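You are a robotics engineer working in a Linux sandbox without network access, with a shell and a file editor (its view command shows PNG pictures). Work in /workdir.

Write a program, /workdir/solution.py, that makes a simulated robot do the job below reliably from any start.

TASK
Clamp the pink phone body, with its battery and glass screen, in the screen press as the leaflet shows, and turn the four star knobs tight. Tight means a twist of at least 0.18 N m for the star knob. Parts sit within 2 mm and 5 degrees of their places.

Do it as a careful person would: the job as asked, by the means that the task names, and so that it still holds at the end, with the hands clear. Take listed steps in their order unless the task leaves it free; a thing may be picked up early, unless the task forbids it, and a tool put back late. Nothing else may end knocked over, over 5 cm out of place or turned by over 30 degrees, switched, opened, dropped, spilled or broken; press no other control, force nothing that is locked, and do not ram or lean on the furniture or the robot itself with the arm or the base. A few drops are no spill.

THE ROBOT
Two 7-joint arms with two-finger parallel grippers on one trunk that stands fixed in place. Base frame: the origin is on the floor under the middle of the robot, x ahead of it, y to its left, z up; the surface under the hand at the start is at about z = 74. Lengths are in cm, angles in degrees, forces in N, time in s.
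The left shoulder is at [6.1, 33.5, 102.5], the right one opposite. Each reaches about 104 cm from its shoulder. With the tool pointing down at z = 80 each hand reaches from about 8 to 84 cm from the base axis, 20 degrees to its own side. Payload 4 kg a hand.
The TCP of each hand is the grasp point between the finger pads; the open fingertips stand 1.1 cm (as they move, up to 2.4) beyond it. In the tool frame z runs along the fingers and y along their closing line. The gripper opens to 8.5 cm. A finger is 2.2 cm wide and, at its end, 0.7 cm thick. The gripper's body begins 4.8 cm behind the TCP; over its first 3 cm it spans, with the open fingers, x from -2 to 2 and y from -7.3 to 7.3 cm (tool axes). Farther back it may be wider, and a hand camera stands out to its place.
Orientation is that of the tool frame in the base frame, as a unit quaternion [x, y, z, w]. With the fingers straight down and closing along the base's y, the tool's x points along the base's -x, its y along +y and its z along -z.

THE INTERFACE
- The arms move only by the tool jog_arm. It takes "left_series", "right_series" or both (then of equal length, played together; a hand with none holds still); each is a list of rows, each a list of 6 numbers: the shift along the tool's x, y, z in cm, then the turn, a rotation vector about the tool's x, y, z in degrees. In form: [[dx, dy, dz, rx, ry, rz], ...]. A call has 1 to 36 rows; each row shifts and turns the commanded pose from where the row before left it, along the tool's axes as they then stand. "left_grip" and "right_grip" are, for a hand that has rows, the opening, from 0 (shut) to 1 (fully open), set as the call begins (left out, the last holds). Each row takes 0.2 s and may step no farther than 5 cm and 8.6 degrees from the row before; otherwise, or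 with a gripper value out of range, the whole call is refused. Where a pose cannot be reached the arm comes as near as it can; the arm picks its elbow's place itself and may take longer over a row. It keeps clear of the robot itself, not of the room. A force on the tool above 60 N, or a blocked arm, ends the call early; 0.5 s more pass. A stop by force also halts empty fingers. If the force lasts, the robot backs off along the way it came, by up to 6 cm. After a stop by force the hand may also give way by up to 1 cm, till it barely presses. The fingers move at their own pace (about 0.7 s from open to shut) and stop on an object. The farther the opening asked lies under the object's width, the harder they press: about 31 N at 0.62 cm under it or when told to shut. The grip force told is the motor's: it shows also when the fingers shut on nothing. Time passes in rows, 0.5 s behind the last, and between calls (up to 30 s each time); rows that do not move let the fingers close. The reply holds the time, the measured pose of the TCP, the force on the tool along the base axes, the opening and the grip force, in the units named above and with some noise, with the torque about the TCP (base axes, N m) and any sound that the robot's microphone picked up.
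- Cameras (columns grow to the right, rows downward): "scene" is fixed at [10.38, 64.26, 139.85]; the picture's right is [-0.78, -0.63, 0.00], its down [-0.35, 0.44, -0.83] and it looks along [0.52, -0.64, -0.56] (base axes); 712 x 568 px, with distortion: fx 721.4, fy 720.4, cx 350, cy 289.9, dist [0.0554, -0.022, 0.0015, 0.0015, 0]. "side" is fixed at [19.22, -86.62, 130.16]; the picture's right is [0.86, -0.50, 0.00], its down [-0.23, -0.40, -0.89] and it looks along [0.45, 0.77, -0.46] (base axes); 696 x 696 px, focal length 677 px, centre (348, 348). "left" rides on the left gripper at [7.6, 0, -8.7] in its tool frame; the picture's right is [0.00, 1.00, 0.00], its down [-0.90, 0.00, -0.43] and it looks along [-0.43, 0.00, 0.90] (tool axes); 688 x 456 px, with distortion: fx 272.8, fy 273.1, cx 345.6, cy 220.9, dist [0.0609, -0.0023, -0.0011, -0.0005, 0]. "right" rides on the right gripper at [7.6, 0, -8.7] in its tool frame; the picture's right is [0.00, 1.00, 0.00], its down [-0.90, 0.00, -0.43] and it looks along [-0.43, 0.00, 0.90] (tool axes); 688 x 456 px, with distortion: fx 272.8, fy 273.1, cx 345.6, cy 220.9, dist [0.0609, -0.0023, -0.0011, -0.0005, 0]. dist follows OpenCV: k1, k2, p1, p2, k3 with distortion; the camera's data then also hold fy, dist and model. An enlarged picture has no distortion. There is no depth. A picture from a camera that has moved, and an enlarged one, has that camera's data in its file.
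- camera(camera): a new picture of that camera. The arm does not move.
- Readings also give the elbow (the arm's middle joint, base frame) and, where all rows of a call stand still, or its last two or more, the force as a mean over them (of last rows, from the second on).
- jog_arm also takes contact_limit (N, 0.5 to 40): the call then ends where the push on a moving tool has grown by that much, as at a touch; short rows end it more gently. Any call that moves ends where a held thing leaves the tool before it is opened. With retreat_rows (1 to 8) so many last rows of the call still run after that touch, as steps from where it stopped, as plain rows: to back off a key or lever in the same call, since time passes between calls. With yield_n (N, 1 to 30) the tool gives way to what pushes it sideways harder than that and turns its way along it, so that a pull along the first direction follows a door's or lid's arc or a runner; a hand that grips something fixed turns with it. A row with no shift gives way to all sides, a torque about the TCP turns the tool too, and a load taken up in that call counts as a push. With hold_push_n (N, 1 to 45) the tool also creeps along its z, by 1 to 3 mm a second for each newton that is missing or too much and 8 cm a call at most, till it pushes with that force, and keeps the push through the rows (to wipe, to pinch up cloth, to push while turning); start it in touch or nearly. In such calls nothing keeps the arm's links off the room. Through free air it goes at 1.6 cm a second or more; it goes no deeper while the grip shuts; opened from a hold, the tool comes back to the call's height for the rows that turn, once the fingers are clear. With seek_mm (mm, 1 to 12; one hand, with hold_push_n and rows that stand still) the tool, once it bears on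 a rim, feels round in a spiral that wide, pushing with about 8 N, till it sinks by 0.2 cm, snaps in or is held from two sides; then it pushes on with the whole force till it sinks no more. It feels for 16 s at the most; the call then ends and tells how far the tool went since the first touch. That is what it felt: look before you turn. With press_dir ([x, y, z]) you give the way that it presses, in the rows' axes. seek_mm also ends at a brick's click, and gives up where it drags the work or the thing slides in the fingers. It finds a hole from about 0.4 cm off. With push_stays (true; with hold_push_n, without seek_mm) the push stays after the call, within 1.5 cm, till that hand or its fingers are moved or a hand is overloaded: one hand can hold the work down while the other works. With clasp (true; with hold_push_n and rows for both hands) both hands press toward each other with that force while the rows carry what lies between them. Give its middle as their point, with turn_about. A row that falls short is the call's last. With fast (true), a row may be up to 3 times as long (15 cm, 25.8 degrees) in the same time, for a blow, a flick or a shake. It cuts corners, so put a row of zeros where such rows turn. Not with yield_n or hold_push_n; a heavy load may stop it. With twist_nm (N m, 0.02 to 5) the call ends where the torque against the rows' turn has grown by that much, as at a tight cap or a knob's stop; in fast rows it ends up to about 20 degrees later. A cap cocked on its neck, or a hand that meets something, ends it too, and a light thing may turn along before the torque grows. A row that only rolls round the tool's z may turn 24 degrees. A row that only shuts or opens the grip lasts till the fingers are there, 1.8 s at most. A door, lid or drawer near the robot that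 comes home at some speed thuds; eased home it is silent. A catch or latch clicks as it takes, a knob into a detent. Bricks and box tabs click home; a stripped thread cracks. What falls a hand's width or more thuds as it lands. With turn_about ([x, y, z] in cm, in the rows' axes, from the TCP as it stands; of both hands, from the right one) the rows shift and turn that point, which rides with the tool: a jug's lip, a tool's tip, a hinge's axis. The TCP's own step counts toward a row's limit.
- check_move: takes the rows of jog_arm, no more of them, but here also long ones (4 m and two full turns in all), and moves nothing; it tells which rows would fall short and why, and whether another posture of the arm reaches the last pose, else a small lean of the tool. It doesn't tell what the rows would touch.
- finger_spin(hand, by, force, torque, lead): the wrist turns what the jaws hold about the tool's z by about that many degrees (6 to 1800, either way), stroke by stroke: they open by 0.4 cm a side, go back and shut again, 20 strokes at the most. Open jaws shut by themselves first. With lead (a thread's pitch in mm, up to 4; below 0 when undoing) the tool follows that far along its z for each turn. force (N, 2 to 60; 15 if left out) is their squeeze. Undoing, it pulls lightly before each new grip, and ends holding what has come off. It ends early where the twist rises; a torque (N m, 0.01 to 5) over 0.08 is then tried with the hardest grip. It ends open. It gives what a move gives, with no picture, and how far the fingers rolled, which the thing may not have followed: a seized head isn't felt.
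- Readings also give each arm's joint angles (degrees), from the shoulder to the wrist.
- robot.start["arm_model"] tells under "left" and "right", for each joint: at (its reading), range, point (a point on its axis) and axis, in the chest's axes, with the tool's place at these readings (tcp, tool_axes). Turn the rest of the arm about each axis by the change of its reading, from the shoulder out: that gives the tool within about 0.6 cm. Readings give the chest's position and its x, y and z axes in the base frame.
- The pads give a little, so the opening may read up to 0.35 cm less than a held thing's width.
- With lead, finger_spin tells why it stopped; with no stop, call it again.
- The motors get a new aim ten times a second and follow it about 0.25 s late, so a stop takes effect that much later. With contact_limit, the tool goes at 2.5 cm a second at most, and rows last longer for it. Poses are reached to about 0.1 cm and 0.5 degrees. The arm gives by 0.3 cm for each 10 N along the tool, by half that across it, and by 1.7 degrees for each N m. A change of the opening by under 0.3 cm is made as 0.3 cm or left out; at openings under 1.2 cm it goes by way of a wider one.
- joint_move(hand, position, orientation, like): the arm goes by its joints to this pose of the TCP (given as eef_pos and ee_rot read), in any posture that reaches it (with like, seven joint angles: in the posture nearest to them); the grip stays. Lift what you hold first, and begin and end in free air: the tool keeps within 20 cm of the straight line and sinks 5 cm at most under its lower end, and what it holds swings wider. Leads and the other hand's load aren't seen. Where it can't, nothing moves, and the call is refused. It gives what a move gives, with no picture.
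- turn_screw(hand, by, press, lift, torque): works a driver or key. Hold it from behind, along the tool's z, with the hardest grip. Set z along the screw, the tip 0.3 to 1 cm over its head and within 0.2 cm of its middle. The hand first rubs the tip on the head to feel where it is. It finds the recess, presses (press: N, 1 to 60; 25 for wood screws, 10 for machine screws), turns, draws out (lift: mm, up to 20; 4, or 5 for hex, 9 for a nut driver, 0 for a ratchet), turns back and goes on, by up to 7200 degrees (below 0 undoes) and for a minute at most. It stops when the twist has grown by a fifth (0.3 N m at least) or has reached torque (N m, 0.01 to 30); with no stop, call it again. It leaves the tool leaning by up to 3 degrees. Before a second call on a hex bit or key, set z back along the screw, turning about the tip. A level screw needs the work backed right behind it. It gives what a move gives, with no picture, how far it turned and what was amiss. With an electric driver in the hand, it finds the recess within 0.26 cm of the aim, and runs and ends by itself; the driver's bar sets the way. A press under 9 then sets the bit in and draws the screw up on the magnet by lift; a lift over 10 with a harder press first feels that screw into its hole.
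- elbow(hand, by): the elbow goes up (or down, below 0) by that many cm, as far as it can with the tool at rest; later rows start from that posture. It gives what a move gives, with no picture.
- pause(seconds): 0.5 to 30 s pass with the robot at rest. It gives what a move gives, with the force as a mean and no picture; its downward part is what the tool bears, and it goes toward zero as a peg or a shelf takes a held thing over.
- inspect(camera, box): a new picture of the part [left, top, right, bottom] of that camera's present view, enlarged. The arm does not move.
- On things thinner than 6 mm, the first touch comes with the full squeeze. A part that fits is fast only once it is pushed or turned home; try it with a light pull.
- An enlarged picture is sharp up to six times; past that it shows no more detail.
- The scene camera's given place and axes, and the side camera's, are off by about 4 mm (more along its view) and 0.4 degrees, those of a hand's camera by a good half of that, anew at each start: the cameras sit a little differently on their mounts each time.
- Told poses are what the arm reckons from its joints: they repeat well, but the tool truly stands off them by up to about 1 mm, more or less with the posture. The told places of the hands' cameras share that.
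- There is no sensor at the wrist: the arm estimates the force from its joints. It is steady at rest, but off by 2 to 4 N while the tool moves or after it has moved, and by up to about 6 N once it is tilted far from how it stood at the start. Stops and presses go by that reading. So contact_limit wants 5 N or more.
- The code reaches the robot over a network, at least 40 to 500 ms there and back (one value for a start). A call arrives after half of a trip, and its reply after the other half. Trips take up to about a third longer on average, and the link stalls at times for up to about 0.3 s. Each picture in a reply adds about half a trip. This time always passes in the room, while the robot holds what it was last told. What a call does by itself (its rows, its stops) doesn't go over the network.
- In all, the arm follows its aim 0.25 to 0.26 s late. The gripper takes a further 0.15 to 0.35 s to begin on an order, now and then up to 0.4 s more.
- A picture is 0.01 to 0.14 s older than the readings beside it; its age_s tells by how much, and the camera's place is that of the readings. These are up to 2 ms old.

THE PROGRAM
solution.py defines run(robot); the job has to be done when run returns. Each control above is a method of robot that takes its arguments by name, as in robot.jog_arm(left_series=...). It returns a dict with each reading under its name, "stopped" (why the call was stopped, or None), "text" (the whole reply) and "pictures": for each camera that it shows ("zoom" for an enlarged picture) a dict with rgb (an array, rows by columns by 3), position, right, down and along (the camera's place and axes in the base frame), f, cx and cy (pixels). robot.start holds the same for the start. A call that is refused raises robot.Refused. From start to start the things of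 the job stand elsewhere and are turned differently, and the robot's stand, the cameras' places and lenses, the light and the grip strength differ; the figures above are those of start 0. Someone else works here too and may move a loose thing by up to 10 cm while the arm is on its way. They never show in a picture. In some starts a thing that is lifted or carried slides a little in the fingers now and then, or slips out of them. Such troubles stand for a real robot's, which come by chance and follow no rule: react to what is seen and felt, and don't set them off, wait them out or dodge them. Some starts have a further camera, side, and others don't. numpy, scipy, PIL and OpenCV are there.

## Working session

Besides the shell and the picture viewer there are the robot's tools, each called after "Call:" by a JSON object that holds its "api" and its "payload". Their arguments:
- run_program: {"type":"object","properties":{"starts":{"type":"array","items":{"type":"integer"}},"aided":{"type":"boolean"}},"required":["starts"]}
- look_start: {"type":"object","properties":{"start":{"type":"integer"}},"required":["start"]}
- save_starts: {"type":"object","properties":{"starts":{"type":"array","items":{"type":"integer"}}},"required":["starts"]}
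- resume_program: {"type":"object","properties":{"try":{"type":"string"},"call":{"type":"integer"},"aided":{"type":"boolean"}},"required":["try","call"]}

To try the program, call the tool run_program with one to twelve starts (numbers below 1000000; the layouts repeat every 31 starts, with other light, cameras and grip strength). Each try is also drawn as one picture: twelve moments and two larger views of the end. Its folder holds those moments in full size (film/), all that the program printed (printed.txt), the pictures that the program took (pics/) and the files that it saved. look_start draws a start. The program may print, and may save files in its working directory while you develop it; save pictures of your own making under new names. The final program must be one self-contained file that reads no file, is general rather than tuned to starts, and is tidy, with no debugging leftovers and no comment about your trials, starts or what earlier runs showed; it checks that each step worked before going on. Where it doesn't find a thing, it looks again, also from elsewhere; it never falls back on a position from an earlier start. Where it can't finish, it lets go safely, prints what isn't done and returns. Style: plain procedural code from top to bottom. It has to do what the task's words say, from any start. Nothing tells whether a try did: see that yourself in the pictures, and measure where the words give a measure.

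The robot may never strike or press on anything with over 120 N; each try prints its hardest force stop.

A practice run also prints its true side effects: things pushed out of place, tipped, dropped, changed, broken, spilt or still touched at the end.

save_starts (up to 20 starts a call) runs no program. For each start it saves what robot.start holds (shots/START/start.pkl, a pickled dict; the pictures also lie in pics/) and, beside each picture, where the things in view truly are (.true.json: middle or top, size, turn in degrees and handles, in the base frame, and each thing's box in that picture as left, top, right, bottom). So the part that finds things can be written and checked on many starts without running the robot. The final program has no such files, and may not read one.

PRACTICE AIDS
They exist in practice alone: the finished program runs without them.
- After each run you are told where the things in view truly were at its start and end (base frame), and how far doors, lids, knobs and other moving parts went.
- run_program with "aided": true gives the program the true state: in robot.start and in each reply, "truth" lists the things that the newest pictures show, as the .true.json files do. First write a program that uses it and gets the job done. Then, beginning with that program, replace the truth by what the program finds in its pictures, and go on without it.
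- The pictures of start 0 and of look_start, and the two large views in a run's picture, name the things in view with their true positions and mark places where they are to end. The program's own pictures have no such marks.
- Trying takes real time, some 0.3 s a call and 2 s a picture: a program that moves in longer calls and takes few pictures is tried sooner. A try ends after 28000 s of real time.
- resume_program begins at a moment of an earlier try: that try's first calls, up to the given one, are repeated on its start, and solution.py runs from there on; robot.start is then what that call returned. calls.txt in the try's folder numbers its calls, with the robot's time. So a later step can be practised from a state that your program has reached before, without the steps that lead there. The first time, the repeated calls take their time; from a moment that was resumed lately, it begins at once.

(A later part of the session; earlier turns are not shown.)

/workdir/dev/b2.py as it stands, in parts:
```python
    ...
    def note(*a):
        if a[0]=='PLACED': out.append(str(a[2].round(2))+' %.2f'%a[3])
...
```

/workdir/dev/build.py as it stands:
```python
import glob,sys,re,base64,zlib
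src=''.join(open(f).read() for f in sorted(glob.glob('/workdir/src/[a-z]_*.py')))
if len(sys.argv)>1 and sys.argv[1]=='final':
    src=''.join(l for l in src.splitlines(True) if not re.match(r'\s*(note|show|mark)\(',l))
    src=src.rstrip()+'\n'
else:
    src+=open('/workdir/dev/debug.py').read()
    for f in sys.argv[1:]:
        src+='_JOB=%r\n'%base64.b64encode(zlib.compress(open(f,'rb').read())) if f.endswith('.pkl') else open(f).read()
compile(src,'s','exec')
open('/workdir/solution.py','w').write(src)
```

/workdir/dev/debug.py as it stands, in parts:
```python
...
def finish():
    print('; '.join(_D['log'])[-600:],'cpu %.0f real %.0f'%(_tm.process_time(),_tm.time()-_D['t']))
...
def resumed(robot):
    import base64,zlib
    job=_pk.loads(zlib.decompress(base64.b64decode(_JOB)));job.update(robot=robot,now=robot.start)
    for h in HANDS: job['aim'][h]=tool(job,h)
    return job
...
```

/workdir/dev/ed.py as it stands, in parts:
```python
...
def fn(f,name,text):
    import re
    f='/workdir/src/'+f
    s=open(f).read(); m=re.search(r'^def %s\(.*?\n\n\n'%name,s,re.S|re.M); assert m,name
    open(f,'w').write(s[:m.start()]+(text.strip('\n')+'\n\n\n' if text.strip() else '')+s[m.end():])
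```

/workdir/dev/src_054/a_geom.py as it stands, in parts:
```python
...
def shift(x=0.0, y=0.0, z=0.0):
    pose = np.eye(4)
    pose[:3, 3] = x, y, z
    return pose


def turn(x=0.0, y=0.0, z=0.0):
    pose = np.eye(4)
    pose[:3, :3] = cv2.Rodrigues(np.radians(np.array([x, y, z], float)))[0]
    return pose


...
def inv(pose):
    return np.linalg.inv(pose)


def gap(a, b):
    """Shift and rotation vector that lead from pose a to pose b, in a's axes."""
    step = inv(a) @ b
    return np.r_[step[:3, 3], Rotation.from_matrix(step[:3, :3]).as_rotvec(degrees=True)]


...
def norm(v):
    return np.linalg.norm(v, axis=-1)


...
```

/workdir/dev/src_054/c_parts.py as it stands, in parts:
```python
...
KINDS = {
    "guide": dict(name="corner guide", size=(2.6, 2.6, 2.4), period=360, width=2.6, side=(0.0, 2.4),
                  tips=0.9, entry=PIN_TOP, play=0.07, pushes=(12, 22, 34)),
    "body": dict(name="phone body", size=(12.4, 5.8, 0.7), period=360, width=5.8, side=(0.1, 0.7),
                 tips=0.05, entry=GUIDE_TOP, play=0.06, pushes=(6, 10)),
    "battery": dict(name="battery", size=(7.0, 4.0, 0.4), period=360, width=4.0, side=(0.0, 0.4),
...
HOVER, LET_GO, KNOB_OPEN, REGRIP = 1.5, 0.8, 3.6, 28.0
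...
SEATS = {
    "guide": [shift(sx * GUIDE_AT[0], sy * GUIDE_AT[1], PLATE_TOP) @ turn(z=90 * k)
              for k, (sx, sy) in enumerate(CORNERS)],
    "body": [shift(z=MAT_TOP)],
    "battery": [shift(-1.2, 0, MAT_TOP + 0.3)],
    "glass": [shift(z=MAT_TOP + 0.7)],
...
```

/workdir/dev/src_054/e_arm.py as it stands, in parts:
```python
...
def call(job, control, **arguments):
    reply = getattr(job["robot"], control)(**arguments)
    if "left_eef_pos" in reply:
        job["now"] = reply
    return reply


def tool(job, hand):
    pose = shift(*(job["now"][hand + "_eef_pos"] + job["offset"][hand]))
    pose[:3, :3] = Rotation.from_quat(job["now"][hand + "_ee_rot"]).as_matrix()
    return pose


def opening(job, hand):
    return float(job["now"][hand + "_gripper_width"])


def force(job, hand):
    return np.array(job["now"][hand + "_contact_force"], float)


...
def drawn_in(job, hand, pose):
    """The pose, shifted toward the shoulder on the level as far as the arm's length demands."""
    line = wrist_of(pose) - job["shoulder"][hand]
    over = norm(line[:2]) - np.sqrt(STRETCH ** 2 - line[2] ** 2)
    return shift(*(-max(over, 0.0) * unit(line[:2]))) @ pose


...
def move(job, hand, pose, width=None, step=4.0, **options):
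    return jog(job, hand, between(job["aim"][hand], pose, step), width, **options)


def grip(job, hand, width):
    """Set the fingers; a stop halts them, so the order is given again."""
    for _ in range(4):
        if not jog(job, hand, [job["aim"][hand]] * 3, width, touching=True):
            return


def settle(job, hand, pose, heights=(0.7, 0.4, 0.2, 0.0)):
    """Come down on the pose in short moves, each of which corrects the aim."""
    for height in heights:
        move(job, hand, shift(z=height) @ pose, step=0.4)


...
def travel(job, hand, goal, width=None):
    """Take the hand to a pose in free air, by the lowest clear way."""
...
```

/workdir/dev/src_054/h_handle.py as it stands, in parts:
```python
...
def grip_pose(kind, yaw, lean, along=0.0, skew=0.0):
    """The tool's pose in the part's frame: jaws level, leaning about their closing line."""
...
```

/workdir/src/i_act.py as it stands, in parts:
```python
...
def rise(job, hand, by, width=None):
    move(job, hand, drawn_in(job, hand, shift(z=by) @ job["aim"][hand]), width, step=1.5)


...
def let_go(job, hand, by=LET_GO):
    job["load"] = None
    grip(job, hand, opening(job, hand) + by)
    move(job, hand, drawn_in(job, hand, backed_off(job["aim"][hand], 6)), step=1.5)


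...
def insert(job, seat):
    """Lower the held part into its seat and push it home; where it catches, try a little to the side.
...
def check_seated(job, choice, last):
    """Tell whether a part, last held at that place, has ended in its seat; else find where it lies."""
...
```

```bash
cd /workdir && cat src/h_handle.py src/k_knobs.py src/y_begin.py src/z_run.py dev/debug.py
```

```text
# ---------------------------------------------------------------- choosing a grip

# How far the pads reach past the middle of what they bear on, and how far they lie to its side.
BITES = ((0.7, 0), (0.35, 0), (0.35, 0.7), (0.35, -0.7), (0.1, 0.95), (0.1, -0.95))
# A guide can also be held cornerwise: the tool's yaw, the middle between the pads, and their distance.
DIAGONALS = ((45, (0, 0, 1.2), 3.65), (225, (0, 0, 1.2), 3.65),
             (135, (0.4, 0.4, 1.5), 2.55), (315, (0.4, 0.4, 1.5), 2.55))


def grip_pose(kind, yaw, lean, along=0.0, skew=0.0):
    """The tool's pose in the part's frame: jaws level, leaning about their closing line."""
    spec = KINDS[kind]
    leaning = DOWN @ turn(y=lean)
    pad = apply(leaning, box_points(-1.1, 1.1, 0, 0, tip(spec["width"]) - 3.7, tip(spec["width"]), 0.1))
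    tips = spec["tips"] if kind not in ("guide", "knob") else np.interp(abs(lean), (10, 45), (spec["tips"], 0.3))
    lift = tips - pad[:, 2].min()
    bearing_part = pad[(pad[:, 2] + lift >= spec["side"][0]) & (pad[:, 2] + lift <= spec["side"][1])]
    return turn(z=yaw) @ shift(along) @ turn(z=skew) @ shift(-bearing_part[:, 0].mean(), 0, lift) @ leaning


@lru_cache(maxsize=None)
def grips(kind):
    """The ways to hold a part. A rough one only serves to fetch it nearer."""
    width, found = KINDS[kind]["width"], []
    ways = {"guide": [(yaw, 0.3 if yaw < 180 else -0.3, 0) for yaw in (0, 90, 180, 270)],
            "knob": [(yaw, 0, 0) for yaw in range(0, 360, 60)],
            "bar": [(yaw, x, skew) for yaw in (0, 180) for x in (0, -3, 3) for skew in (0, -25, 25, -50, 50)],
            "plate": [(yaw, x, skew) for yaw in (0, 180) for x in (0, -3, 3) for skew in (0, -20, 20)]}
    for yaw, along, skew in ways.get(kind, [(0, 0, 0), (180, 0, 0)]):
        span = (width + 2.2 * np.sin(np.radians(abs(skew)))) / np.cos(np.radians(skew))
        for lean in (0, 5, -5, 10, -10, 20, -20, 30, -30, 40, -40, 50, -50):
            effort = 0.3 * abs(lean) + (30 if 10 < abs(lean) < 30 else 15) * (skew / 25) ** 2 + 4 * abs(along)
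            found.append({"pose": grip_pose(kind, yaw, lean, along, skew), "held": grip_pose(kind, yaw, lean, along),
                          "lean": lean, "yaw": yaw, "span": span, "width": width, "rest": np.eye(4), "effort": effort,
                          "rough": bool(skew or abs(along) > 1 or abs(lean) > 30)})
    return sorted(found, key=lambda grasp: grasp["effort"])


def round_grips(kind, lying):
    """Grips from all sides on a tipped guide or knob: pose, width, effort and how it can then be set down."""
    width, height = KINDS[kind]["width"], KINDS[kind]["size"][2]
    middle = shift(0.8, 0.8, 1.2) if kind == "guide" else shift(z=1.35)
    yaws = (0, 90, 180, 270) if kind == "guide" else bearing(lying[2]) + np.arange(0, 360, 45)
    for lean in range(-180, 180, 6):
        left = lean - np.clip(lean, -26, 50)
        for depth, across in BITES[:len(BITES) if kind == "guide" else 4]:
            bite = DOWN @ turn(y=lean) @ shift(across, 0, depth - tip(width))
            effort = 8 * abs(across) - 15 * depth
            for yaw in yaws:
                cheek = apply(turn(z=-yaw), middle[:3, 3]) * (1, 0, 1)
                yield (turn(z=yaw) @ shift(*cheek) @ bite, width, effort + 1.5 * abs(left) + 0.3 * abs(lean),
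                       turn(y=-left) @ turn(z=-yaw))
            for yaw, centre, span in DIAGONALS if kind == "guide" and not across else ():
                yield (shift(*centre) @ turn(z=yaw) @ bite, span, effort + 10 + 1.5 * abs(left) + 0.3 * abs(lean),
                       turn(y=-left) @ turn(z=-yaw))
            for way in (90, -90):
                yield (shift(*middle[:2, 3], height / 2) @ turn(x=way) @ bite, height, effort + 300,
                       shift(*-lying[:3, 3]) @ lying)


def edge_grips(kind, lying):
    """Grips on a flat part that slopes; where its low edge rests on something, the jaws slope less."""
    length, width, height = KINDS[kind]["size"]
    slope, side = abs(bearing(lying[2, 2:0:-1])), np.copysign(1, lying[2, 1])
    for roll in [90] if slope > 60 else np.linspace(0, slope, int(min(slope / 4, 4)) + 1):
        cos, sin = np.cos(np.radians(roll)), np.sin(np.radians(roll))
        pinch = shift(y=-side * width / 2) @ turn(x=-side * roll) @ shift(y=side * (width * cos - height * sin) / 2)
        for yaw in (0, 180):
            for lean in (0, 8, -8, 18, -18, 30, -30, 45, -45):
                plain = grip_pose(kind, yaw, lean)
                for along in np.linspace(-1, 1, 7) * (length / 2 - 1.4):
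                    for lift in (0.0, 0.12):
                        yield (shift(along) @ pinch @ shift(z=lift + (roll > 60) * (width * sin - 0.9)) @ plain,
                               width * cos + height * sin, roll + 0.4 * abs(lean) + 4 * abs(along) + 40 * lift,
                               turn(x=side * min(roll, 48)))


def turning_grips(kind):
    """Steep grips at the end of a flat part, to stand it on its other end so that it tips over."""
    spec = KINDS[kind]
    for yaw in (0, 180):
        for lean in (48, 54):
            yield (shift(z=-spec["tips"]) @ grip_pose(kind, yaw, lean, spec["size"][0] / 2 - 2), spec["width"],
                   -2 * lean, turn(y=-104) @ turn(z=-yaw))


def odd_grips(part):
    """The ways to hold a part that lies askew, so as to set it down anew.

    Upright fingers ride over the rim of a part that lies face down, so there they lean.
    """
    kind, found = part["kind"], []
    ways = list((round_grips if kind in ("guide", "knob") else edge_grips)(kind, part["pose"]))
    if part.get("face down"):
        ways += turning_grips(kind)
    for pose, width, effort, rest in ways:
        lean = 180 - tilt_of(part["pose"] @ pose)
        if lean < 55 and (lean > 5 or not part.get("face down")):
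            found.append({"pose": pose, "held": pose, "span": width, "width": width, "rest": rest,
                          "effort": effort + 0.01 * lean ** 2, "rough": True})
    return sorted(found, key=lambda grasp: grasp["effort"])


def backed_off(pose, by):
    """The tool's pose drawn back upward, along the faces of its pads."""
    return shift(*(by * unit(np.array([0.0, 0.0, 1.0]) - pose[2, 1] * pose[:3, 1]))) @ pose


def can_hold(job, hand, pose, width, boxes, lift=2.0):
    return (reachable(job, hand, pose) and reachable(job, hand, backed_off(pose, lift))
            and room(job, hand, pose, width, boxes) >= 0)


def strain(job, hand, pose):
    stretch, _, _, roll = posture(job, hand, pose)
    return 0.03 * abs(roll) + 3 * max(stretch - 71, 0)


def free_seats(job, kind):
    return [seat for seat in SEATS[kind] if not any(k == kind and apart(s, seat) < 1 for k, s in job["placed"])]


def sweep(job, hand, seat, lean):
    """The widest clockwise stroke round a knob's seat: its first and last yaw there."""
    grasp, at = grip_pose("knob", 0, lean), job["press"][hand] @ shift(*seat[:3, 3])
    boxes = furniture(job, hand) + [obstacle(job["press"][hand] @ other, *part_box("knob")[:5], 2.7)
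                                    for other in SEATS["knob"] if apart(other, seat) > 1]
    middle = bearing(at[:3, 3] - job["shoulder"][hand]) + 180 - yaw_of(at)
    best, first = (0.0, 0.0), None
    for yaw in middle + np.arange(153, -154, -9):
        if not can_hold(job, hand, at @ turn(z=yaw) @ grasp, KNOB_OPEN, boxes):
            first = None
            continue
        first = yaw if first is None else first
        best = max(best, (first, yaw), key=lambda arc: arc[0] - arc[1])
    return best


def seatings(job, kind):
    """The ways to put a part in place, by hand and grip: the effort, and the seat."""
    spec, found = KINDS[kind], {}
    for hand in HANDS:
        boxes, press = obstacles(job, hand), job["press"][hand] @ shift(z=0.45 if kind == "battery" else 0.15)
        for seat in free_seats(job, kind):
            arcs = {lean: sweep(job, hand, seat, lean) for lean in (0, 10, 20, 30)} if kind == "knob" else {}
            for k, grasp in enumerate(grips(kind)):
                choices = [found.get((hand, k), (np.inf, None))]
                if kind == "knob":
                    first, last = arcs.get(grasp["lean"], (0, 0))
                    if first - last > 70:
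                        choices.append(((306 - first + last) / 2, seat @ turn(z=first - grasp["yaw"])))
                elif not grasp["rough"]:
                    choices += [(abs(grasp["lean"]) + strain(job, hand, press @ way @ grasp["held"]), way)
                                for way in turned(seat, range(0, 360, spec["period"]))
                                if can_hold(job, hand, press @ way @ grasp["held"], spec["width"] + LET_GO, boxes,
                                            spec["entry"] + HOVER - seat[2, 3])]
                if choices[-1][1] is not None:
                    found[hand, k] = min(choices, key=lambda choice: choice[0])
    return found


def takings(job, part, ways):
    """Which of the ways to take a loose part are open, by hand and grip: the effort, and how wide to open."""
    found = {}
    for hand in HANDS:
        boxes, enough = obstacles(job, hand, part), len(found) + 10
        failed = [pose for kind, h, pose in job["misses"] if (kind, h) == (part["kind"], hand)]
        for k, grasp in enumerate(ways):
            pose = part["pose"] @ grasp["pose"]
            if grasp["rough"] and len(found) > enough + 20 * len(failed):
                continue
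            for spare, effort in ((1.4, 0), (0.7, 15)):
                width = min(grasp["span"] + spare + 0.3, FULL_WIDTH)
                on_the_way = [(pose, grasp["width"] + 0.3)] + [(backed_off(pose, by), width) for by in (1.5, 3)]
                if can_hold(job, hand, pose, width, boxes) and not (
                        part.get("askew") and any(room(job, hand, *stage, boxes) < 0 for stage in on_the_way)):
                    effort += 20 * sum(norm(gap(miss, grasp["pose"]) / (2, 2, 2, 16, 16, 16)) < 1 for miss in failed)
                    found[hand, k] = effort + grasp["effort"] + strain(job, hand, pose), grasp["span"] + spare
                    break
    return found


def free_spots(job, hand, kind, part=None):
    """Places within the hand's reach with room for a part and the fingers round it, or else the roomiest."""
    press = job["press"][hand]
    spots = apply(press, grid(28, 4) + (6, 0, 0))
    spots = spots[(spots[:, 0] > press[0, 3] - 25) & (spots[:, 0] < press[0, 3] + 6)
                  & (norm((spots - job["shoulder"][hand])[:, :2]) < STRETCH - 3)]
    clear = distances(spots + (0, 0, 0.5), obstacles(job, hand, part))
    return spots[clear >= min(KINDS[kind]["size"][0] / 2 + 3, np.sort(clear)[-12])]


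def lies_free(kind, pose, boxes):
    """Whether a part let go at this pose has room round it, also once it has tipped over."""
    points = box_points(*part_box(kind), 1.0)
    tipped = level(pose, apply(pose, points)[:, 2].min()) @ shift(0.4 * KINDS[kind]["size"][0] * pose[2, 0])
    return all(distances(apply(p, points), boxes).min() > 1.5 for p in (pose, tipped))


def can_turn_over(job, kind, pose, boxes):
    return any(reachable(job, hand, pose @ way[0], 1.0) and can_hold(job, hand, pose @ way[0], way[1] + 2, boxes)
               for hand in HANDS for way in turning_grips(kind))


def detour(job, part, taken, seated):
    """A spot where the part can be set down in one grip, and taken to its seat in another."""
    kind, ways = part["kind"], grips(part["kind"])
    firsts = sorted(taken, key=lambda way: taken[way][0])[:4]
    seconds = sorted(seated, key=lambda way: seated[way][0])[:6]
    boxes, choices = obstacles(job, firsts[0][0], part), []
    for spot in free_spots(job, firsts[0][0], kind, part):
        for pose in turned(shift(*spot), range(0, 360, 30)):
            first, second = ([(efforts[hand, k][0] + strain(job, hand, pose @ ways[k]["held"]), (hand, k))
                              for hand, k in best if reachable(job, hand, pose @ ways[k]["held"], 1.5)]
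                             for efforts, best in ((taken, firsts), (seated, seconds)))
            if first and second:
                carry = 0.1 * (apart(pose, part["pose"]) + apart(pose, job["press"]["left"]))
                choices.append((min(first)[0] + min(second)[0] + carry, min(first)[1], min(second)[1], pose))
    for effort, first, second, pose in sorted(choices, key=lambda choice: choice[0]):
        if lies_free(kind, pose, boxes) and all(
                can_hold(job, hand, pose @ ways[k]["held"], KINDS[kind]["width"] + 2, boxes)
                for hand, k in (first, second)):
            return [{"effort": effort + REGRIP, "way": first, "spot": pose}]
    return []


def plan(job, part, seated):
    """The easiest way on for a part: straight to a seat, or to where it can be taken anew.

    What lies askew may be in the way of the others, and so comes first.
    """
    ways = odd_grips(part) if part.get("askew") else grips(part["kind"])
    taken = takings(job, part, ways)
    if part.get("askew"):
        plans = [{"effort": taken[way][0] - 999, "way": way} for way in taken]
    else:
        plans = [{"effort": taken[way][0] + seated[way][0], "way": way, "seat": seated[way][1]}
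                 for way in taken if way in seated]
        if taken and seated and not any(p["effort"] < REGRIP for p in plans):
            plans += detour(job, part, taken, seated)
    if not plans:
        return None
    best = min(plans, key=lambda p: p["effort"])
    hand, k = best["way"]
    return dict(best, part=part, hand=hand, grasp=ways[k], width=taken[hand, k][1])


def pushes_for(job, hand, part):
    """The shifts for which a part has room, with those first that bring it nearest to a free spot."""
    points = apply(part["pose"], SKINS[part["kind"]]["point"]) + (0, 0, 0.15)
    boxes, spots = obstacles(job, hand, part), free_spots(job, hand, part["kind"], part)
    allowed, found = min(distances(points, boxes).min(), 0.0) - 0.2, []
    for frame in turned(level(part["pose"], 0), range(0, 360, 15)):
        for by in range(1, 9):
            if distances(points + by * frame[:3, 0], boxes).min() < allowed:
                break
            if by % 2 == 0:
                found.append(by * frame[:3, 0])
    return sorted(found, key=lambda way: norm(spots - points.mean(0) - way).min() - 0.2 * norm(way))


def pushing_poses(job, hand, part, way):
    """Poses of the shut hand for shifting a part that way: just behind it, or else on top of a small one."""
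    points = apply(part["pose"], SKINS[part["kind"]]["point"])
    frame = shift(*points.mean(0)[:2], job["press"][hand][2, 3]) @ turn(z=bearing(way))
    points = apply(inv(frame), points)
    lane = points[abs(points[:, 1]) < 1.4]
    rear = lane[lane[:, 0] < lane[:, 0].min() + 0.5]
    outward = bearing(frame[:3, 3] - job["shoulder"][hand]) - bearing(way)
    behind, on_top = [], []
    for aside, lean, yaw in product((0, 0.8, -0.8), (0, -5, 15, 30, 45, 55), (90, 270, 0, 180)):
        facing = turn(z=outward) @ turn(y=-lean) @ turn(z=yaw - outward) @ DOWN
        tips = apply(facing, box_points(-1.1, 1.1, -0.8, 0.8, -1.0, tip(0), 0.4))
        for z in np.maximum((rear[:, 2].min(), rear[:, 2].mean() - 0.1), 0.06):
            low = tips[tips[:, 2] - tips[:, 2].min() < max(rear[:, 2].max() - z, 0.2)]
            behind.append(frame @ shift(rear[:, 0].min() - 0.3 - low[:, 0].max(), aside - low[:, 1].mean(),
                                        z - tips[:, 2].min()) @ facing)
        if part["kind"] in ("guide", "knob") and lean < 20:
            top = points[abs(points[:, 1] - 2 * aside) < 0.9, 2].max(initial=0.5)
            on_top.append(frame @ shift(-0.2, 2 * aside, top - 0.15) @ facing @ shift(z=-tip(0)))
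    itself = [obstacle(part["pose"], *part_box(part["kind"]))]
    return [pose for pose in behind if room(job, hand, pose, 0.0, itself) > -0.6] + on_top


def plan_push(job, part):
    """How to push a part that is hemmed in toward the open bench: the hand, its first pose and its shift."""
    hands = HANDS[::1 if part["pose"][1, 3] > 0 else -1]
    for way, hand in product(pushes_for(job, hands[0], part), hands):
        boxes = obstacles(job, hand, part)
        for pose in pushing_poses(job, hand, part, way):
            if (all(can_hold(job, hand, shift(*(t * way)) @ pose, 0.0, boxes) for t in np.linspace(0, 1, 6))
                    and all(room(job, hand, shift(z=z) @ pose, 0.0, boxes) >= 0 for z in (1.5, 3, 5))):
                return hand, pose, way
    return None


# ---------------------------------------------------------------- the star knobs

PITCH, FIRST_THREAD = 0.1, 0.58  # the thread takes a knob at this height over its bar
PULL_UP, FIRM = 45.0, 25.0  # the stroke and the squeeze (N) for tightening
TIGHT, STIFFNESS = 0.18, 0.008  # N m, and N m for each degree of a seated knob
GIVE = 1.7  # degrees that the arm yields for each N m


def stud_of(seat):
    return tuple(seat[:2, 3].round(1))


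def swing(job, hand, axis, degrees, sink=0.0):
    """Turn the hand clockwise round an upright axis, sinking by that much on the way."""
    grasp = inv(axis) @ job["aim"][hand]
    rolling = norm(grasp[:2, 2:]).max() < 1e-6
    count = int(np.ceil(abs(degrees) / (20 if rolling else 8)))
    poses = [axis @ shift(z=-sink * t) @ turn(z=-degrees * t) @ grasp for t in np.arange(1, count + 1) / count]
    return jog(job, hand, poses, touching=True, twist_nm=0.9)


def start_knob(job, seat, lean):
    """Set the held knob on its stud and turn it, till the thread holds against a light pull."""
    hand = job["load"]["hand"]
    first, last = sweep(job, hand, seat, lean)
    for offset in KINDS["knob"]["play"] * FEELING:
        target = line_up(job, seat, offset)
        move(job, hand, carrying(job, target @ shift(z=FIRST_THREAD - 0.25)), step=0.1, touching=True)
        swing(job, hand, target, first - last, PITCH * (first - last) / 360)
        low = shift(z=tool(job, hand)[2, 3] - job["aim"][hand][2, 3]) @ job["aim"][hand]
        move(job, hand, shift(z=0.35) @ low, step=0.15, touching=True)
        note("  pulled", gap(target, tool(job, hand) @ job["load"]["pose"])[:3], tool(job, hand)[2, 3] - low[2, 3], force(job, hand))
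        if tool(job, hand)[2, 3] - low[2, 3] < 0.17:
            move(job, hand, low, touching=True)
            job["turned"][stud_of(seat)] = first - last
            return
        note("RETRY", "knob")
        rise(job, hand, 1.2)
    raise Awkward


def reach_knob(job, seat):
    """Bring an open hand round a knob, ready for a stroke. Gives the hand, the knob's axis and the stroke."""
    arcs = {(hand, lean): sweep(job, hand, seat, lean) for hand in HANDS for lean in (0, 10, 20, 30)}
    hand, lean = max(arcs, key=lambda way: arcs[way][0] - arcs[way][1] - 3 * way[1]
                     - apart(job["aim"][way[0]], job["press"][way[0]]))
    first, last = arcs[hand, lean]
    grasp = turn(z=first) @ shift(z=0.1) @ grip_pose("knob", 0, lean)
    take_turn(job, hand)
    for _ in range(4):
        travel(job, hand, job["press"][hand] @ shift(*seat[:3, 3]) @ shift(z=3.5) @ grasp, KNOB_OPEN)
        axis = check_press(job, hand, "knob", seat) @ shift(*seat[:3, 3])
        settle(job, hand, shift(z=2.3) @ axis @ grasp, (0.6, 0.3, 0))
        if not move(job, hand, axis @ grasp, step=0.4, contact_limit=10):
            return hand, axis, first - last
        note("BUMPED", "knob")
        rise(job, hand, 4)
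    raise GiveUp("the fingers do not get round a star knob")


def run_down(job, seat, height):
    """Spin a knob down its stud till it stands that high over its bar."""
    hand, axis, stroke = reach_knob(job, seat)
    left = 360 * (FIRST_THREAD - height) / PITCH - job["turned"].get(stud_of(seat), 0.0)
    job["turned"][stud_of(seat)] = 360 * (FIRST_THREAD - height) / PITCH
    count = int(np.ceil(left / stroke))
    for k in range(count):
        grip(job, hand, KINDS["knob"]["width"] - 0.6)
        stopped = swing(job, hand, axis, left / count, 0.12)
        grip(job, hand, KNOB_OPEN)
        if stopped:
            note("STOPPED", "run down")
            rise(job, hand, 4)
            hand, axis, _ = reach_knob(job, seat)
        elif k < count - 1:
            swing(job, hand, axis, -left / count, -0.12)
    rise(job, hand, 4)


def knob_angle(job, hand, axis):
    shot = look(job, hand, around("knob", axis, 0.6))
    fit = search(shot, SHAPES["knob"], turned(axis, range(0, 60, 6)), 0.3, (0.2, 0.2, 0.2, 0.3, 0.3, 5), step=0.1)
    show("knob", shot, fit)
    note("  knob", gap(axis, fit["pose"]), fit["share"])
    return yaw_of(fit["pose"])


def feel_twist(job, hand, axis, degrees):
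    """Swing in short steps. Gives the mean twist against the hand, from its torque and from its lag."""
    twists = []
    for _ in range(5):
        swing(job, hand, axis, degrees / 5)
        lever = (tool(job, hand)[:3, 3] - axis[:3, 3]) / 100
        twists += [job["now"][hand + "_ft_torque"][2] + np.cross(lever, force(job, hand))[2],
                   gap(axis, tool(job, hand) @ inv(job["aim"][hand]) @ axis)[5] / GIVE]
    note("  twists", np.array(twists[::2]), np.array(twists[1::2]))
    return float(np.mean(twists))


def pull_up(job, seat, strokes):
    """Turn a knob with a firm grip till the fingers slide round it. Gives its turn and the last twist."""
    hand, axis, _ = reach_knob(job, seat)
    total = 0.0
    for _ in range(strokes):
        before = knob_angle(job, hand, axis)
        for under in (0.36, 0.7, 1.1):
            grip(job, hand, KINDS["knob"]["width"] - under)
            if job["now"][hand + "_finger_force"] > FIRM:
                break
        twist = feel_twist(job, hand, axis, PULL_UP)
        note("  squeeze", job["now"][hand + "_finger_force"], opening(job, hand))
        grip(job, hand, KNOB_OPEN)
        twist -= feel_twist(job, hand, axis, -PULL_UP)
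        followed = wrap(before - knob_angle(job, hand, axis) - PULL_UP / 2, 60) + PULL_UP / 2
        total += followed
        note("  pulled up", seat[:2, 3], followed, twist)
        if followed < PULL_UP / 3:
            break
    rise(job, hand, 4)
    return total, twist


def tighten(job):
    """Bring the knobs down evenly, so that the bars stay level, and pull them up crosswise till none yields."""
    seats = SEATS["knob"]
    for height in (0.17, 0.015):
        for seat in seats:
            run_down(job, seat, height)
    for strokes in (1, 1, 2, 2, 3, 4, 6, 6):
        mark(job)
        turns, twists = np.array([pull_up(job, seat, strokes) for seat in seats]).T
        note("ROUND", turns.round(), twists)
        # Turning one knob takes load off the others.
        if twists.min() - STIFFNESS * turns.max() >= TIGHT:
            return
    raise GiveUp("a twist of %.2f N m was not felt on every star knob" % TIGHT)


# ---------------------------------------------------------------- the job

def begin(robot):
    """The record of all that is known about the robot and the bench."""
    job = {"robot": robot, "now": robot.start, "load": None, "caution": 1.0,
           "aim": {}, "doubt": dict.fromkeys(HANDS, 1.0), "offset": dict.fromkeys(HANDS, np.zeros(3)),
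           "shoulder": {}, "lens": {}, "mount": {}, "correction": {},
           "press": {}, "leaflet": None, "racks": {}, "views": [], "glimpses": [],
           "loose": [], "placed": [], "misses": [], "turned": {}, "phone shift": np.zeros(2)}
    chest = shift(*robot.start["chest position"])
    chest[:3, :3] = np.array(robot.start["chest axes"], float).T
    for hand in HANDS:
        shot = make_shot(call(job, "camera", camera=hand)["pictures"][hand])
        job["aim"][hand] = tool(job, hand)
        job["shoulder"][hand] = apply(chest, [6.0, 33.0 if hand == "left" else -33.0, 0])
        job["lens"][hand] = {key: shot[key] for key in ("f", "centre", "dist", "size")}
        job["mount"][hand] = inv(tool(job, hand)) @ shot["told"]
        job["correction"][hand] = np.eye(4)
    return job


def clear_hands(job):
    """Put down what is still held, and take both hands away."""
    try:
        if job["load"]:
            put_aside(job)
    except GiveUp:
        hand = job["load"]["hand"]
        job["load"] = None
        move(job, hand, shift(z=-12) @ job["aim"][hand], step=0.4, contact_limit=6)
        let_go(job, hand)
    except Slipped:
        job["load"] = None
    for hand in HANDS:
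        park(job, hand)


def run(robot):
    job = begin(robot)
    try:
        find_press(job)
        find_leaflet(job)
        survey(job, KINDS)
        for kind in KINDS:
            while free_seats(job, kind):
                fit_part(job, kind)
        tighten(job)
        print("Done: the phone is clamped and the four star knobs are tight.")
    except (GiveUp, ValueError, robot.Refused) as reason:
        left = [KINDS[kind]["name"] for kind in KINDS if free_seats(job, kind)]
        print("Not finished: %s. Still to do: %s." % (reason, ", ".join(left + ["tightening the star knobs"])))
    mark(job, "job.pkl")
    clear_hands(job)
    note("END")

# ======== development only
import pickle as _pk, time as _tm, os as _os
np.set_printoptions(precision=2,suppress=True,linewidth=220)
_D={'n':0,'k':0,'log':[],'t':_tm.time(),'clock':0}
def note(*a):
    line=' '.join(['[%d %.0fs]'%(_D['n'],_D['clock'])]+[str(round(float(x),2) if isinstance(x,(float,np.floating)) else x) for x in a])
    open('log.txt','a').write(line+'\n')
    if isinstance(a[0],str) and a[0].isupper() and a[0] not in('PLAN','PLACED'): _D['log'].append(line[:90])
def finish():
    print('; '.join(_D['log'])[-600:],'cpu %.0f real %.0f'%(_tm.process_time(),_tm.time()-_D['t']))
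def show(tag,shot,*fits):
    img=np.clip(shot['rgb'][:,:,::-1]*1.2,0,255).astype(np.uint8).copy()
    for fit in fits:
        for m in fit['matches']:
            if m['shot']['rgb'] is not shot['rgb']: continue
            px=project(m['shot'],apply(fit['pose'],m['point']))[0];a=agreement(m,fit['pose'],.09)
            for p,w in zip(px,a): cv2.circle(img,(int(p[0]*16),int(p[1]*16)),16,(0,255,0) if w>.5 else (255,0,255),-1,cv2.LINE_AA,4)
    cv2.putText(img,'%d %s %s'%(_D['n'],tag,' '.join('%.2f'%f['share'] for f in fits)),(5,20),0,.7,(0,255,255),2)
    _D['k']+=1
    cv2.imwrite('dbg_%04d_%s.jpg'%(_D['n'],tag.replace(' ','_')),img)
_call=call
def call(job,control,**arguments):
    r=_call(job,control,**arguments);_D['n']+=1;_D['clock']=r.get('clock',_D['clock'])
    extra=[l for l in r['text'].split('\n') if not l.startswith(('left_','right_','chest','clock','left joints','right joints'))] if control not in('inspect','camera') else []
    if extra: note('   <%s>'%control,' | '.join(extra)[:300])
    return r
def mark(job,name=None):
    if 'shots' in job: job=dict(job,shots=[dict(s,rgb=cv2.imencode('.jpg',np.clip(s['rgb'],0,255).astype(np.uint8),[1,95])[1]) for s in job['shots']])
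    _pk.dump({k:v for k,v in job.items() if k not in('robot','now')},open(name or 'job_%04d.pkl'%_D['n'],'wb'))
def resumed(robot):
    import base64,zlib
    job=_pk.loads(zlib.decompress(base64.b64decode(_JOB)));job.update(robot=robot,now=robot.start)
    for h in HANDS: job['aim'][h]=tool(job,h)
    return job
_run=run
def run(robot):
    _run(robot);finish()
```

```bash
cd /workdir && ls runs | tail -12; cat runs/061_start147/printed.txt; echo; cat runs/059_start147/printed.txt | cut -c1-260; echo; cat runs/058_start147/printed.txt | cut -c1-260; sed -n 225,245p runs/054_start147/calls.txt | cut -c1-200
```

```text
054_start152
054_start153
054_start154
054_start56
054_start60
055_start147
056_start147
057_start147
058_start147
059_start147
060_start147
061_start147
down [([60.5, 15.0, 75.9], 0), ([59.9, 16.2, 76.4], 6)] [60.54 16.25 78.34] 5.81 0.1 [-0.5  0.1  1.6]
0.6 [([60.6, 14.9, 75.9], 0), ([60.0, 16.2, 76.4], 6)] [60.96 16.21 78.26] 5.85 0.7 [-3.5 -0.8  1.7]
0.9 [([60.6, 14.9, 75.9], 0), ([60.3, 16.2, 76.4], 7)] [61.23 16.2  78.28] 5.88 1.7 [-4.7  0.1  1.6]
1.1 [([60.6, 14.9, 75.9], 0), ([60.4, 16.2, 76.4], 6)] [61.3  16.21 78.23] 5.88 2.7 [-5.2  1.   0.9]
1.3 [([60.6, 14.9, 76.0], 0), ([60.4, 16.2, 76.4], 6)] [61.39 16.19 78.18] 5.99 4.1 [-10.7   1.1   0.9]
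1.5 [([60.6, 14.9, 75.9], 0), ([60.7, 16.1, 76.4], 5)] [61.64 16.15 78.18] 5.96 4.0 [-7.2  0.2 -0.2]
1.7 [([60.6, 14.9, 75.9], 0), ([60.7, 16.1, 76.4], 5)] [61.71 16.13 78.15] 5.99 4.0 [-9.2  1.3  0.3]
1.9 [([60.6, 14.9, 75.9], 0), ([60.7, 16.1, 76.4], 5)] [61.76 16.13 78.11] 6.03 6.3 [-11.7   1.    1.3]
back [([60.6, 14.9, 75.9], 0), ([60.7, 16.2, 76.4], 5)] [60.55 16.21 78.29] 5.81 0.1 [ 1.7 -0.5  0.2]
 cpu 1 real 41

[60.42 16.18 75.84] [60.46 15.01 73.93]
before [([60.5, 15.0, 75.9], -90.0, 0), ([59.9, 16.2, 76.4], -90.0, 6)] [60.5  16.18 83.67] 4.81 0.1 [ 0.  -0.9  1.3]
grip [([60.5, 15.0, 75.9], -90.0, 0), ([59.9, 16.2, 76.4], -90.0, 6)] [60.49 16.15 83.65] 5.99 0.1 [ 0.1 -0.9  1.3]
before [([60.5, 15.0, 75.9], -90.0, 0), ([59.9, 16.2, 76.4], -90.0, 6)] [60.44 16.17 78.63] 5.99 0.0 [-0.7 -1.8  1. ]
grip [([60.6, 15.0, 75.9], -90.0, 0), ([60.2, 16.2, 76.4], -90.0, 4)] [60.2  16.16 78.63] 4.0 2.3 [-3.4 -0.6  1. ]
before [([60.6, 14.9, 75.9], -90.0, 0), ([60.4, 16.1, 76.4], -90.0, 3)] [60.47 16.08 78.58] 4.03 3.1 [-7.7  1.4  2.8]
grip [([60.6, 14.9, 75.9], -90.0, 0), ([60.4, 16.1, 76.4], -90.0, 4)] [60.47 16.09 78.54] 4.85 0.2 [ 0.5 -1.3  1. ]
end [([60.6, 14.9, 75.9], -90.0, 0), ([60.4, 16.1, 76.4], -90.0, 4)] [60.87 16.02 84.57] 4.85 0.0 [ 0.8 -1.2 -1.3]
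[18 335s] SQUARED -0.09 -0.56 -0.24 4.03 [-7.7  1.4  2.8] cpu 1 real 37

[60.42 16.18 75.84] [60.46 15.01 73.93]
before [([60.5, 15.0, 75.9], -90.0, 0), ([59.9, 16.2, 76.4], -90.0, 6)] [60.46 16.18 83.57] 4.81 0.1 [ 0.3 -0.4  1.1]
grip [([60.5, 15.0, 75.9], -90.0, 0), ([59.9, 16.2, 76.4], -90.0, 6)] [60.49 16.16 83.61] 5.99 0.0 [ 0.3 -0.5  1.1]
before [([60.5, 15.0, 75.9], -90.0, 0), ([59.9, 16.2, 76.4], -90.0, 6)] [60.43 16.2  78.55] 5.99 0.0 [-0.3 -2.2  0.7]
grip [([60.6, 14.9, 75.9], -90.0, 0), ([60.3, 16.2, 76.3], -90.0, 7)] [60.27 16.14 78.57] 3.92 0.8 [-1.3 -0.1 -0.3]
before [([60.6, 14.9, 75.9], -90.0, 0), ([60.3, 16.2, 76.3], -90.0, 7)] [60.31 16.13 78.58] 3.96 1.2 [-4.8  0.   0.9]
grip [([60.6, 14.9, 75.9], -90.0, 0), ([60.3, 16.2, 76.3], -90.0, 7)] [60.29 16.13 78.58] 4.85 0.1 [-0.5 -0.5  0. ]
end [([60.6, 14.9, 75.9], -90.0, 0), ([60.3, 16.2, 76.3], -90.0, 7)] [60.43 16.09 84.65] 4.85 0.1 [-0.3  0.5  0.5]
[19 336s] SQUARED -0.09 -0.56 -0.24 3.96 [-4.8  0.   0.9] cpu 1 real 48
225 301.0 s jog_arm
226 301.1 s inspect
227 303.8 s jog_arm
228 304.6 s jog_arm
229 305.4 s jog_arm
230 306.7 s jog_arm
231 307.5 s jog_arm
232 309.9 s jog_arm
233 311.3 s jog_arm
234 311.4 s inspect
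235 315.4 s jog_arm
236 315.6 s inspect
237 316.0 s inspect
238 316.8 s jog_arm
239 318.6 s jog_arm
240 320.1 s jog_arm
241 320.2 s inspect
242 320.4 s inspect
243 322.4 s jog_arm
244 323.7 s jog_arm
245 325.7 s jog_arm
```

```bash
cd /workdir && cat > /tmp/e.py <<'EOF'
import sys; sys.path.insert(0,'dev')
from ed import *
fn('src/i_act.py','square_up','''def shove(job, hand, pose):
    """Move on the level till the hand, which gives way as it pushes, is at the pose or meets a firm stop."""
    for _ in range(4):
        short = (pose - tool(job, hand))[:2, 3]
        if norm(short) < 0.06 or norm(force(job, hand)[:2]) > 14:
            return
        move(job, hand, shift(*short) @ job["aim"][hand], step=0.1, contact_limit=14)
        note("  shoved", short, force(job, hand))


def square_up(job, choice, target, pose):
    """Shut the jaws round a battery that rides on the rim of its bay, and slide it up to the far wall.

    Where it is off lengthwise, they take it toward the end that stands up.
    """
    hand, width = choice["hand"], KINDS["battery"]["width"]
    along, across, *_, yaw = gap(target, pose)
    lengthwise = abs(along) > abs(across)
    past = -0.3 * np.sign((along, 0) if lengthwise else (0, across))
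    end = np.clip(along + np.copysign(1.5, along), -0.7, 2.5) if lengthwise else 0.0
    first = target @ shift(end, 0, 0.38) @ choice["grasp"]["held"]
    travel(job, hand, drawn_in(job, hand, shift(z=5) @ first))
    grip(job, hand, width + 0.8 + 2 * abs(across) + 0.06 * abs(yaw))
    settle(job, hand, shift(z=1) @ first, (0.3, 0))
    move(job, hand, first, step=0.2, contact_limit=6)
    if tool(job, hand)[2, 3] < first[2, 3] + 0.2:
        move(job, hand, first, touching=True)
        grip(job, hand, width - 0.15)
        shove(job, hand, target @ shift(past[0] - along, past[1]) @ inv(target) @ first)
        note("SQUARED", along, across, yaw, opening(job, hand), force(job, hand))
        grip(job, hand, width + 1.6)
    rise(job, hand, 6)
''')
EOF
python /tmp/e.py; cat dev/ed.py; cat > dev/xb.py <<'EOF'

def run(robot):
    job=resumed(robot)
    hand='left';seat=SEATS['battery'][0]
    part=[p for p in job['loose'] if p['kind']=='battery'][0]
    job['loose']=[p for p in job['loose'] if p['kind'] not in('battery','body','guide')]
    job['placed']=[(k,s) for k in ('guide','body') for s in SEATS[k]]
    def tr(tag):
        r=call(job,'camera',camera='left')
        print(tag,[(t['centre'],t['yaw'],t.get('tilt')) for t in r['truth'] if 'batt' in str(t.get('name')) or 'body' in str(t.get('name'))],tool(job,hand)[:3,3],opening(job,hand),job['now']['left_finger_force'],force(job,hand))
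    global shove,square_up
    _g=shove;_s=square_up
    def shove(*a):
        tr('before');_g(*a);tr('shoved')
    def square_up(*a):
        _s(*a);tr('squared')
    ch={'hand':hand,'seat':seat,'part':part,'grasp':{'held':grip_pose('battery',180,0)}}
    print(check_seated(job,ch,job['press'][hand]@seat));tr('end')
    finish()
EOF
python dev/build.py runs/055_start147/job.pkl dev/xb.py
```

```text
def sub(f,a,b):
    f='/workdir/src/'+f if '/' not in f else f
    s=open(f).read(); assert s.count(a)==1,(f,a,s.count(a)); open(f,'w').write(s.replace(a,b))
def fn(f,name,text):
    import re
    f='/workdir/src/'+f
    s=open(f).read(); m=re.search(r'^def %s\(.*?\n\n\n'%name,s,re.S|re.M); assert m,name
    open(f,'w').write(s[:m.start()]+(text.strip('\n')+'\n\n\n' if text.strip() else '')+s[m.end():])Traceback (most recent call last):
  File "/tmp/e.py", line 3, in <module>
    fn('src/i_act.py','square_up','''def shove(job, hand, pose):
    ~~^^^^^^^^^^^^^^^^^^^^^^^^^^^^^^^^^^^^^^^^^^^^^^^^^^^^^^^^^^
        """Move on the level till the hand, which gives way as it pushes, is at the pose or meets a firm stop."""
        ^^^^^^^^^^^^^^^^^^^^^^^^^^^^^^^^^^^^^^^^^^^^^^^^^^^^^^^^^^^^^^^^^^^^^^^^^^^^^^^^^^^^^^^^^^^^^^^^^^^^^^^^^
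    ...<29 lines>...
        rise(job, hand, 6)
        ^^^^^^^^^^^^^^^^^^
    ''')
    ^^^^
  File "/workdir/dev/ed.py", line 7, in fn
    s=open(f).read(); m=re.search(r'^def %s\(.*?\n\n\n'%name,s,re.S|re.M); assert m,name
      ~~~~^^^
FileNotFoundError: [Errno 2] No such file or directory: '/workdir/src/src/i_act.py'
```

Call:
{"api": "resume_program", "payload": {"try": "054_start147", "call": 240, "aided": true}}

```text
start 147: the program crashed; ended at 320 s after 0 calls; force stops 0; side effects: none; picture: runs/062_start147/film.png
truly, at the start (base frame, cm): corner guide middle [47.5, 15.3, 75.2], turned -23.0 degrees; corner guide middle [50.3, 3.0, 75.2], turned 77.0 degrees; corner guide middle [44.6, 9.4, 75.2], turned -63.0 degrees; corner guide middle [49.3, -16.4, 75.2], turned 71.0 degrees; pink phone body middle [44.6, 37.5, 75.3], turned -9.0 degrees; slim battery middle [43.2, 28.6, 75.2], turned -9.0 degrees; glass screen middle [68.7, 46.9, 75.1], turned -20.0 degrees; foam pad middle [65.6, 38.4, 75.3], turned -20.0 degrees; pressure plate middle [44.9, -4.1, 74.5], turned 175.0 degrees; cross bar middle [58.9, -9.2, 74.5], turned 57.0 degrees; cross bar middle [79.0, -13.0, 74.5], turned 78.0 degrees; star knob middle [43.1, -17.7, 75.0], turned 108.0 degrees; star knob middle [68.5, -8.5, 75.0], turned -179.0 degrees; star knob middle [74.3, 26.0, 75.0], turned -36.0 degrees; star knob middle [67.7, 0.8, 75.0], turned -115.0 degrees; parts rest middle [43.9, 33.0, 74.5], turned -99.0 degrees
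truly, at the end (base frame, cm): corner guide middle [63.2, 20.9, 76.6], turned 0.0 degrees; corner guide middle [57.8, 20.9, 76.6], turned 89.0 degrees; corner guide middle [63.2, 9.0, 76.6], turned -90.0 degrees; corner guide middle [57.9, 9.0, 76.6], turned -179.0 degrees; pink phone body middle [60.5, 15.0, 75.9], turned -90.0 degrees; slim battery middle [59.9, 16.2, 76.4], turned -90.0 degrees; glass screen middle [68.7, 46.9, 75.1], turned -20.0 degrees; foam pad middle [65.6, 38.4, 75.3], turned -20.0 degrees; pressure plate middle [44.9, -4.1, 74.5], turned 175.0 degrees; cross bar middle [58.9, -9.2, 74.5], turned 57.0 degrees; cross bar middle [79.0, -13.0, 74.5], turned 78.0 degrees; star knob middle [43.1, -17.7, 75.0], turned 108.0 degrees; star knob middle [68.5, -8.5, 75.0], turned -179.0 degrees; star knob middle [74.3, 26.0, 75.0], turned -36.0 degrees; star knob middle [67.7, 0.8, 75.0], turned -115.0 degrees; press base middle [60.5, 15.0, 76.9], turned -90.0 degrees
Traceback (most recent call last):
  File "solution.py", line 2379, in run
    _g=shove;_s=square_up
       ^^^^^
NameError: name 'shove' is not defined. Did you mean: 'move'?
```

```bash
cd /workdir && cat > /tmp/e.py <<'EOF'
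import sys; sys.path.insert(0,'dev')
from ed import *
fn('i_act.py','square_up','''def shove(job, hand, pose):
    """Push on the level till the hand, which gives way, is at the pose or meets a firm stop. Then ease off."""
    for _ in range(4):
        short = (pose - tool(job, hand))[:2, 3]
        if norm(short) < 0.06 or norm(force(job, hand)[:2]) > 14:
            break
        move(job, hand, shift(*short) @ job["aim"][hand], step=0.1, contact_limit=14)
        note("  shoved", short, force(job, hand))
    move(job, hand, shift(*(tool(job, hand) - job["aim"][hand])[:2, 3]) @ job["aim"][hand], touching=True)


def square_up(job, choice, target, pose):
    """Shut the jaws round a battery that rides on the rim of its bay, and slide it up to the far wall.

    Where it is off lengthwise, they take it toward the end that stands up.
    """
    hand, width = choice["hand"], KINDS["battery"]["width"]
    along, across, *_, yaw = gap(target, pose)
    lengthwise = abs(along) > abs(across)
    past = -0.3 * np.sign((along, 0) if lengthwise else (0, across))
    end = np.clip(along + np.copysign(1.5, along), -2.1, 2.5) if lengthwise else 0.0
    first = target @ shift(end, 0, 0.38) @ choice["grasp"]["held"]
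    travel(job, hand, drawn_in(job, hand, shift(z=5) @ first))
    grip(job, hand, width + 0.8 + 2 * abs(across) + 0.06 * abs(yaw))
    settle(job, hand, shift(z=1) @ first, (0.3, 0))
    move(job, hand, first, step=0.2, contact_limit=6)
    if tool(job, hand)[2, 3] < first[2, 3] + 0.2:
        move(job, hand, first, touching=True)
        grip(job, hand, width - 0.15)
        shove(job, hand, target @ shift(past[0] - along, past[1]) @ inv(target) @ first)
        note("SQUARED", along, across, yaw, opening(job, hand), force(job, hand))
        grip(job, hand, width + LET_GO)
    rise(job, hand, 6)
''')
EOF
python /tmp/e.py; python dev/build.py runs/055_start147/job.pkl dev/xb.py
```

```text
(no output)
```

Call:
{"api": "resume_program", "payload": {"try": "054_start147", "call": 240, "aided": true}}

```text
start 147: the program ran to its end; ended at 365 s after 37 calls; force stops 0; side effects: none; picture: runs/063_start147/film.png
truly, at the start (base frame, cm): corner guide middle [47.5, 15.3, 75.2], turned -23.0 degrees; corner guide middle [50.3, 3.0, 75.2], turned 77.0 degrees; corner guide middle [44.6, 9.4, 75.2], turned -63.0 degrees; corner guide middle [49.3, -16.4, 75.2], turned 71.0 degrees; pink phone body middle [44.6, 37.5, 75.3], turned -9.0 degrees; slim battery middle [43.2, 28.6, 75.2], turned -9.0 degrees; glass screen middle [68.7, 46.9, 75.1], turned -20.0 degrees; foam pad middle [65.6, 38.4, 75.3], turned -20.0 degrees; pressure plate middle [44.9, -4.1, 74.5], turned 175.0 degrees; cross bar middle [58.9, -9.2, 74.5], turned 57.0 degrees; cross bar middle [79.0, -13.0, 74.5], turned 78.0 degrees; star knob middle [43.1, -17.7, 75.0], turned 108.0 degrees; star knob middle [68.5, -8.5, 75.0], turned -179.0 degrees; star knob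 middle [74.3, 26.0, 75.0], turned -36.0 degrees; star knob middle [67.7, 0.8, 75.0], turned -115.0 degrees; parts rest middle [43.9, 33.0, 74.5], turned -99.0 degrees
truly, at the end (base frame, cm): corner guide middle [63.2, 20.9, 76.6], turned 0.0 degrees; corner guide middle [57.8, 20.9, 76.6], turned 89.0 degrees; corner guide middle [63.2, 9.0, 76.6], turned -90.0 degrees; corner guide middle [57.9, 9.0, 76.6], turned -179.0 degrees; pink phone body middle [60.6, 14.9, 75.9], turned -90.0 degrees; slim battery middle [60.6, 16.1, 76.1], turned -90.0 degrees; glass screen middle [68.7, 46.9, 75.1], turned -20.0 degrees; foam pad middle [65.6, 38.4, 75.3], turned -20.0 degrees; pressure plate middle [44.9, -4.1, 74.5], turned 175.0 degrees; cross bar middle [58.9, -9.2, 74.5], turned 57.0 degrees; cross bar middle [79.0, -13.0, 74.5], turned 78.0 degrees; star knob middle [43.1, -17.7, 75.0], turned 108.0 degrees; star knob middle [68.5, -8.5, 75.0], turned -179.0 degrees; star knob middle [74.3, 26.0, 75.0], turned -36.0 degrees; star knob middle [67.7, 0.8, 75.0], turned -115.0 degrees; press base middle [60.5, 15.0, 76.9], turned -90.0 degrees
before [([60.6, 14.9, 75.9], -90.0, 0), ([60.2, 16.2, 76.4], -90.0, 4)] [60.22 16.21 78.6 ] 4.0 2.6 [-2.8  0.9  2.7]
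shoved [([60.6, 14.9, 75.9], -90.0, 0), ([60.7, 16.1, 76.3], -90.0, 6)] [60.49 16.12 78.69] 3.59 0.2 [-2.9 -0.9  0. ]
squared [([60.6, 14.9, 75.9], -90.0, 0), ([60.6, 16.1, 76.3], -90.0, 5)] [60.81 16.16 84.67] 4.81 0.0 [-0.7 -0.7 -0.1]
True
end [([60.6, 14.9, 75.9], -90.0, 0), ([60.6, 16.1, 76.1], -90.0, 0)] [60.59 14.48 85.69] 5.99 0.1 [-0.2  0.1  0.6]
[14 336s] SQUARED -0.09 -0.56 -0.24 3.59 [-2.9 -0.9  0. ] cpu 1 real 77
```

```bash
cd /workdir && cat > dev/mkb.sh <<'EOF'
#!/bin/bash
sed "s|^    print(check_seated|    tr('held');p=job['press'][hand]@seat@shift($1,$2,.6)@turn(z=$3)@ch['grasp']['held'];move(job,hand,shift(z=1)@p);settle(job,hand,p,(.3,0));let_go(job,hand);tr('dropped')\n&|" dev/xb.py > /tmp/xb2.py
python dev/build.py runs/055_start147/job.pkl /tmp/xb2.py
EOF
chmod +x dev/mkb.sh; dev/mkb.sh 0.6 0 0
```

```text
(no output)
```

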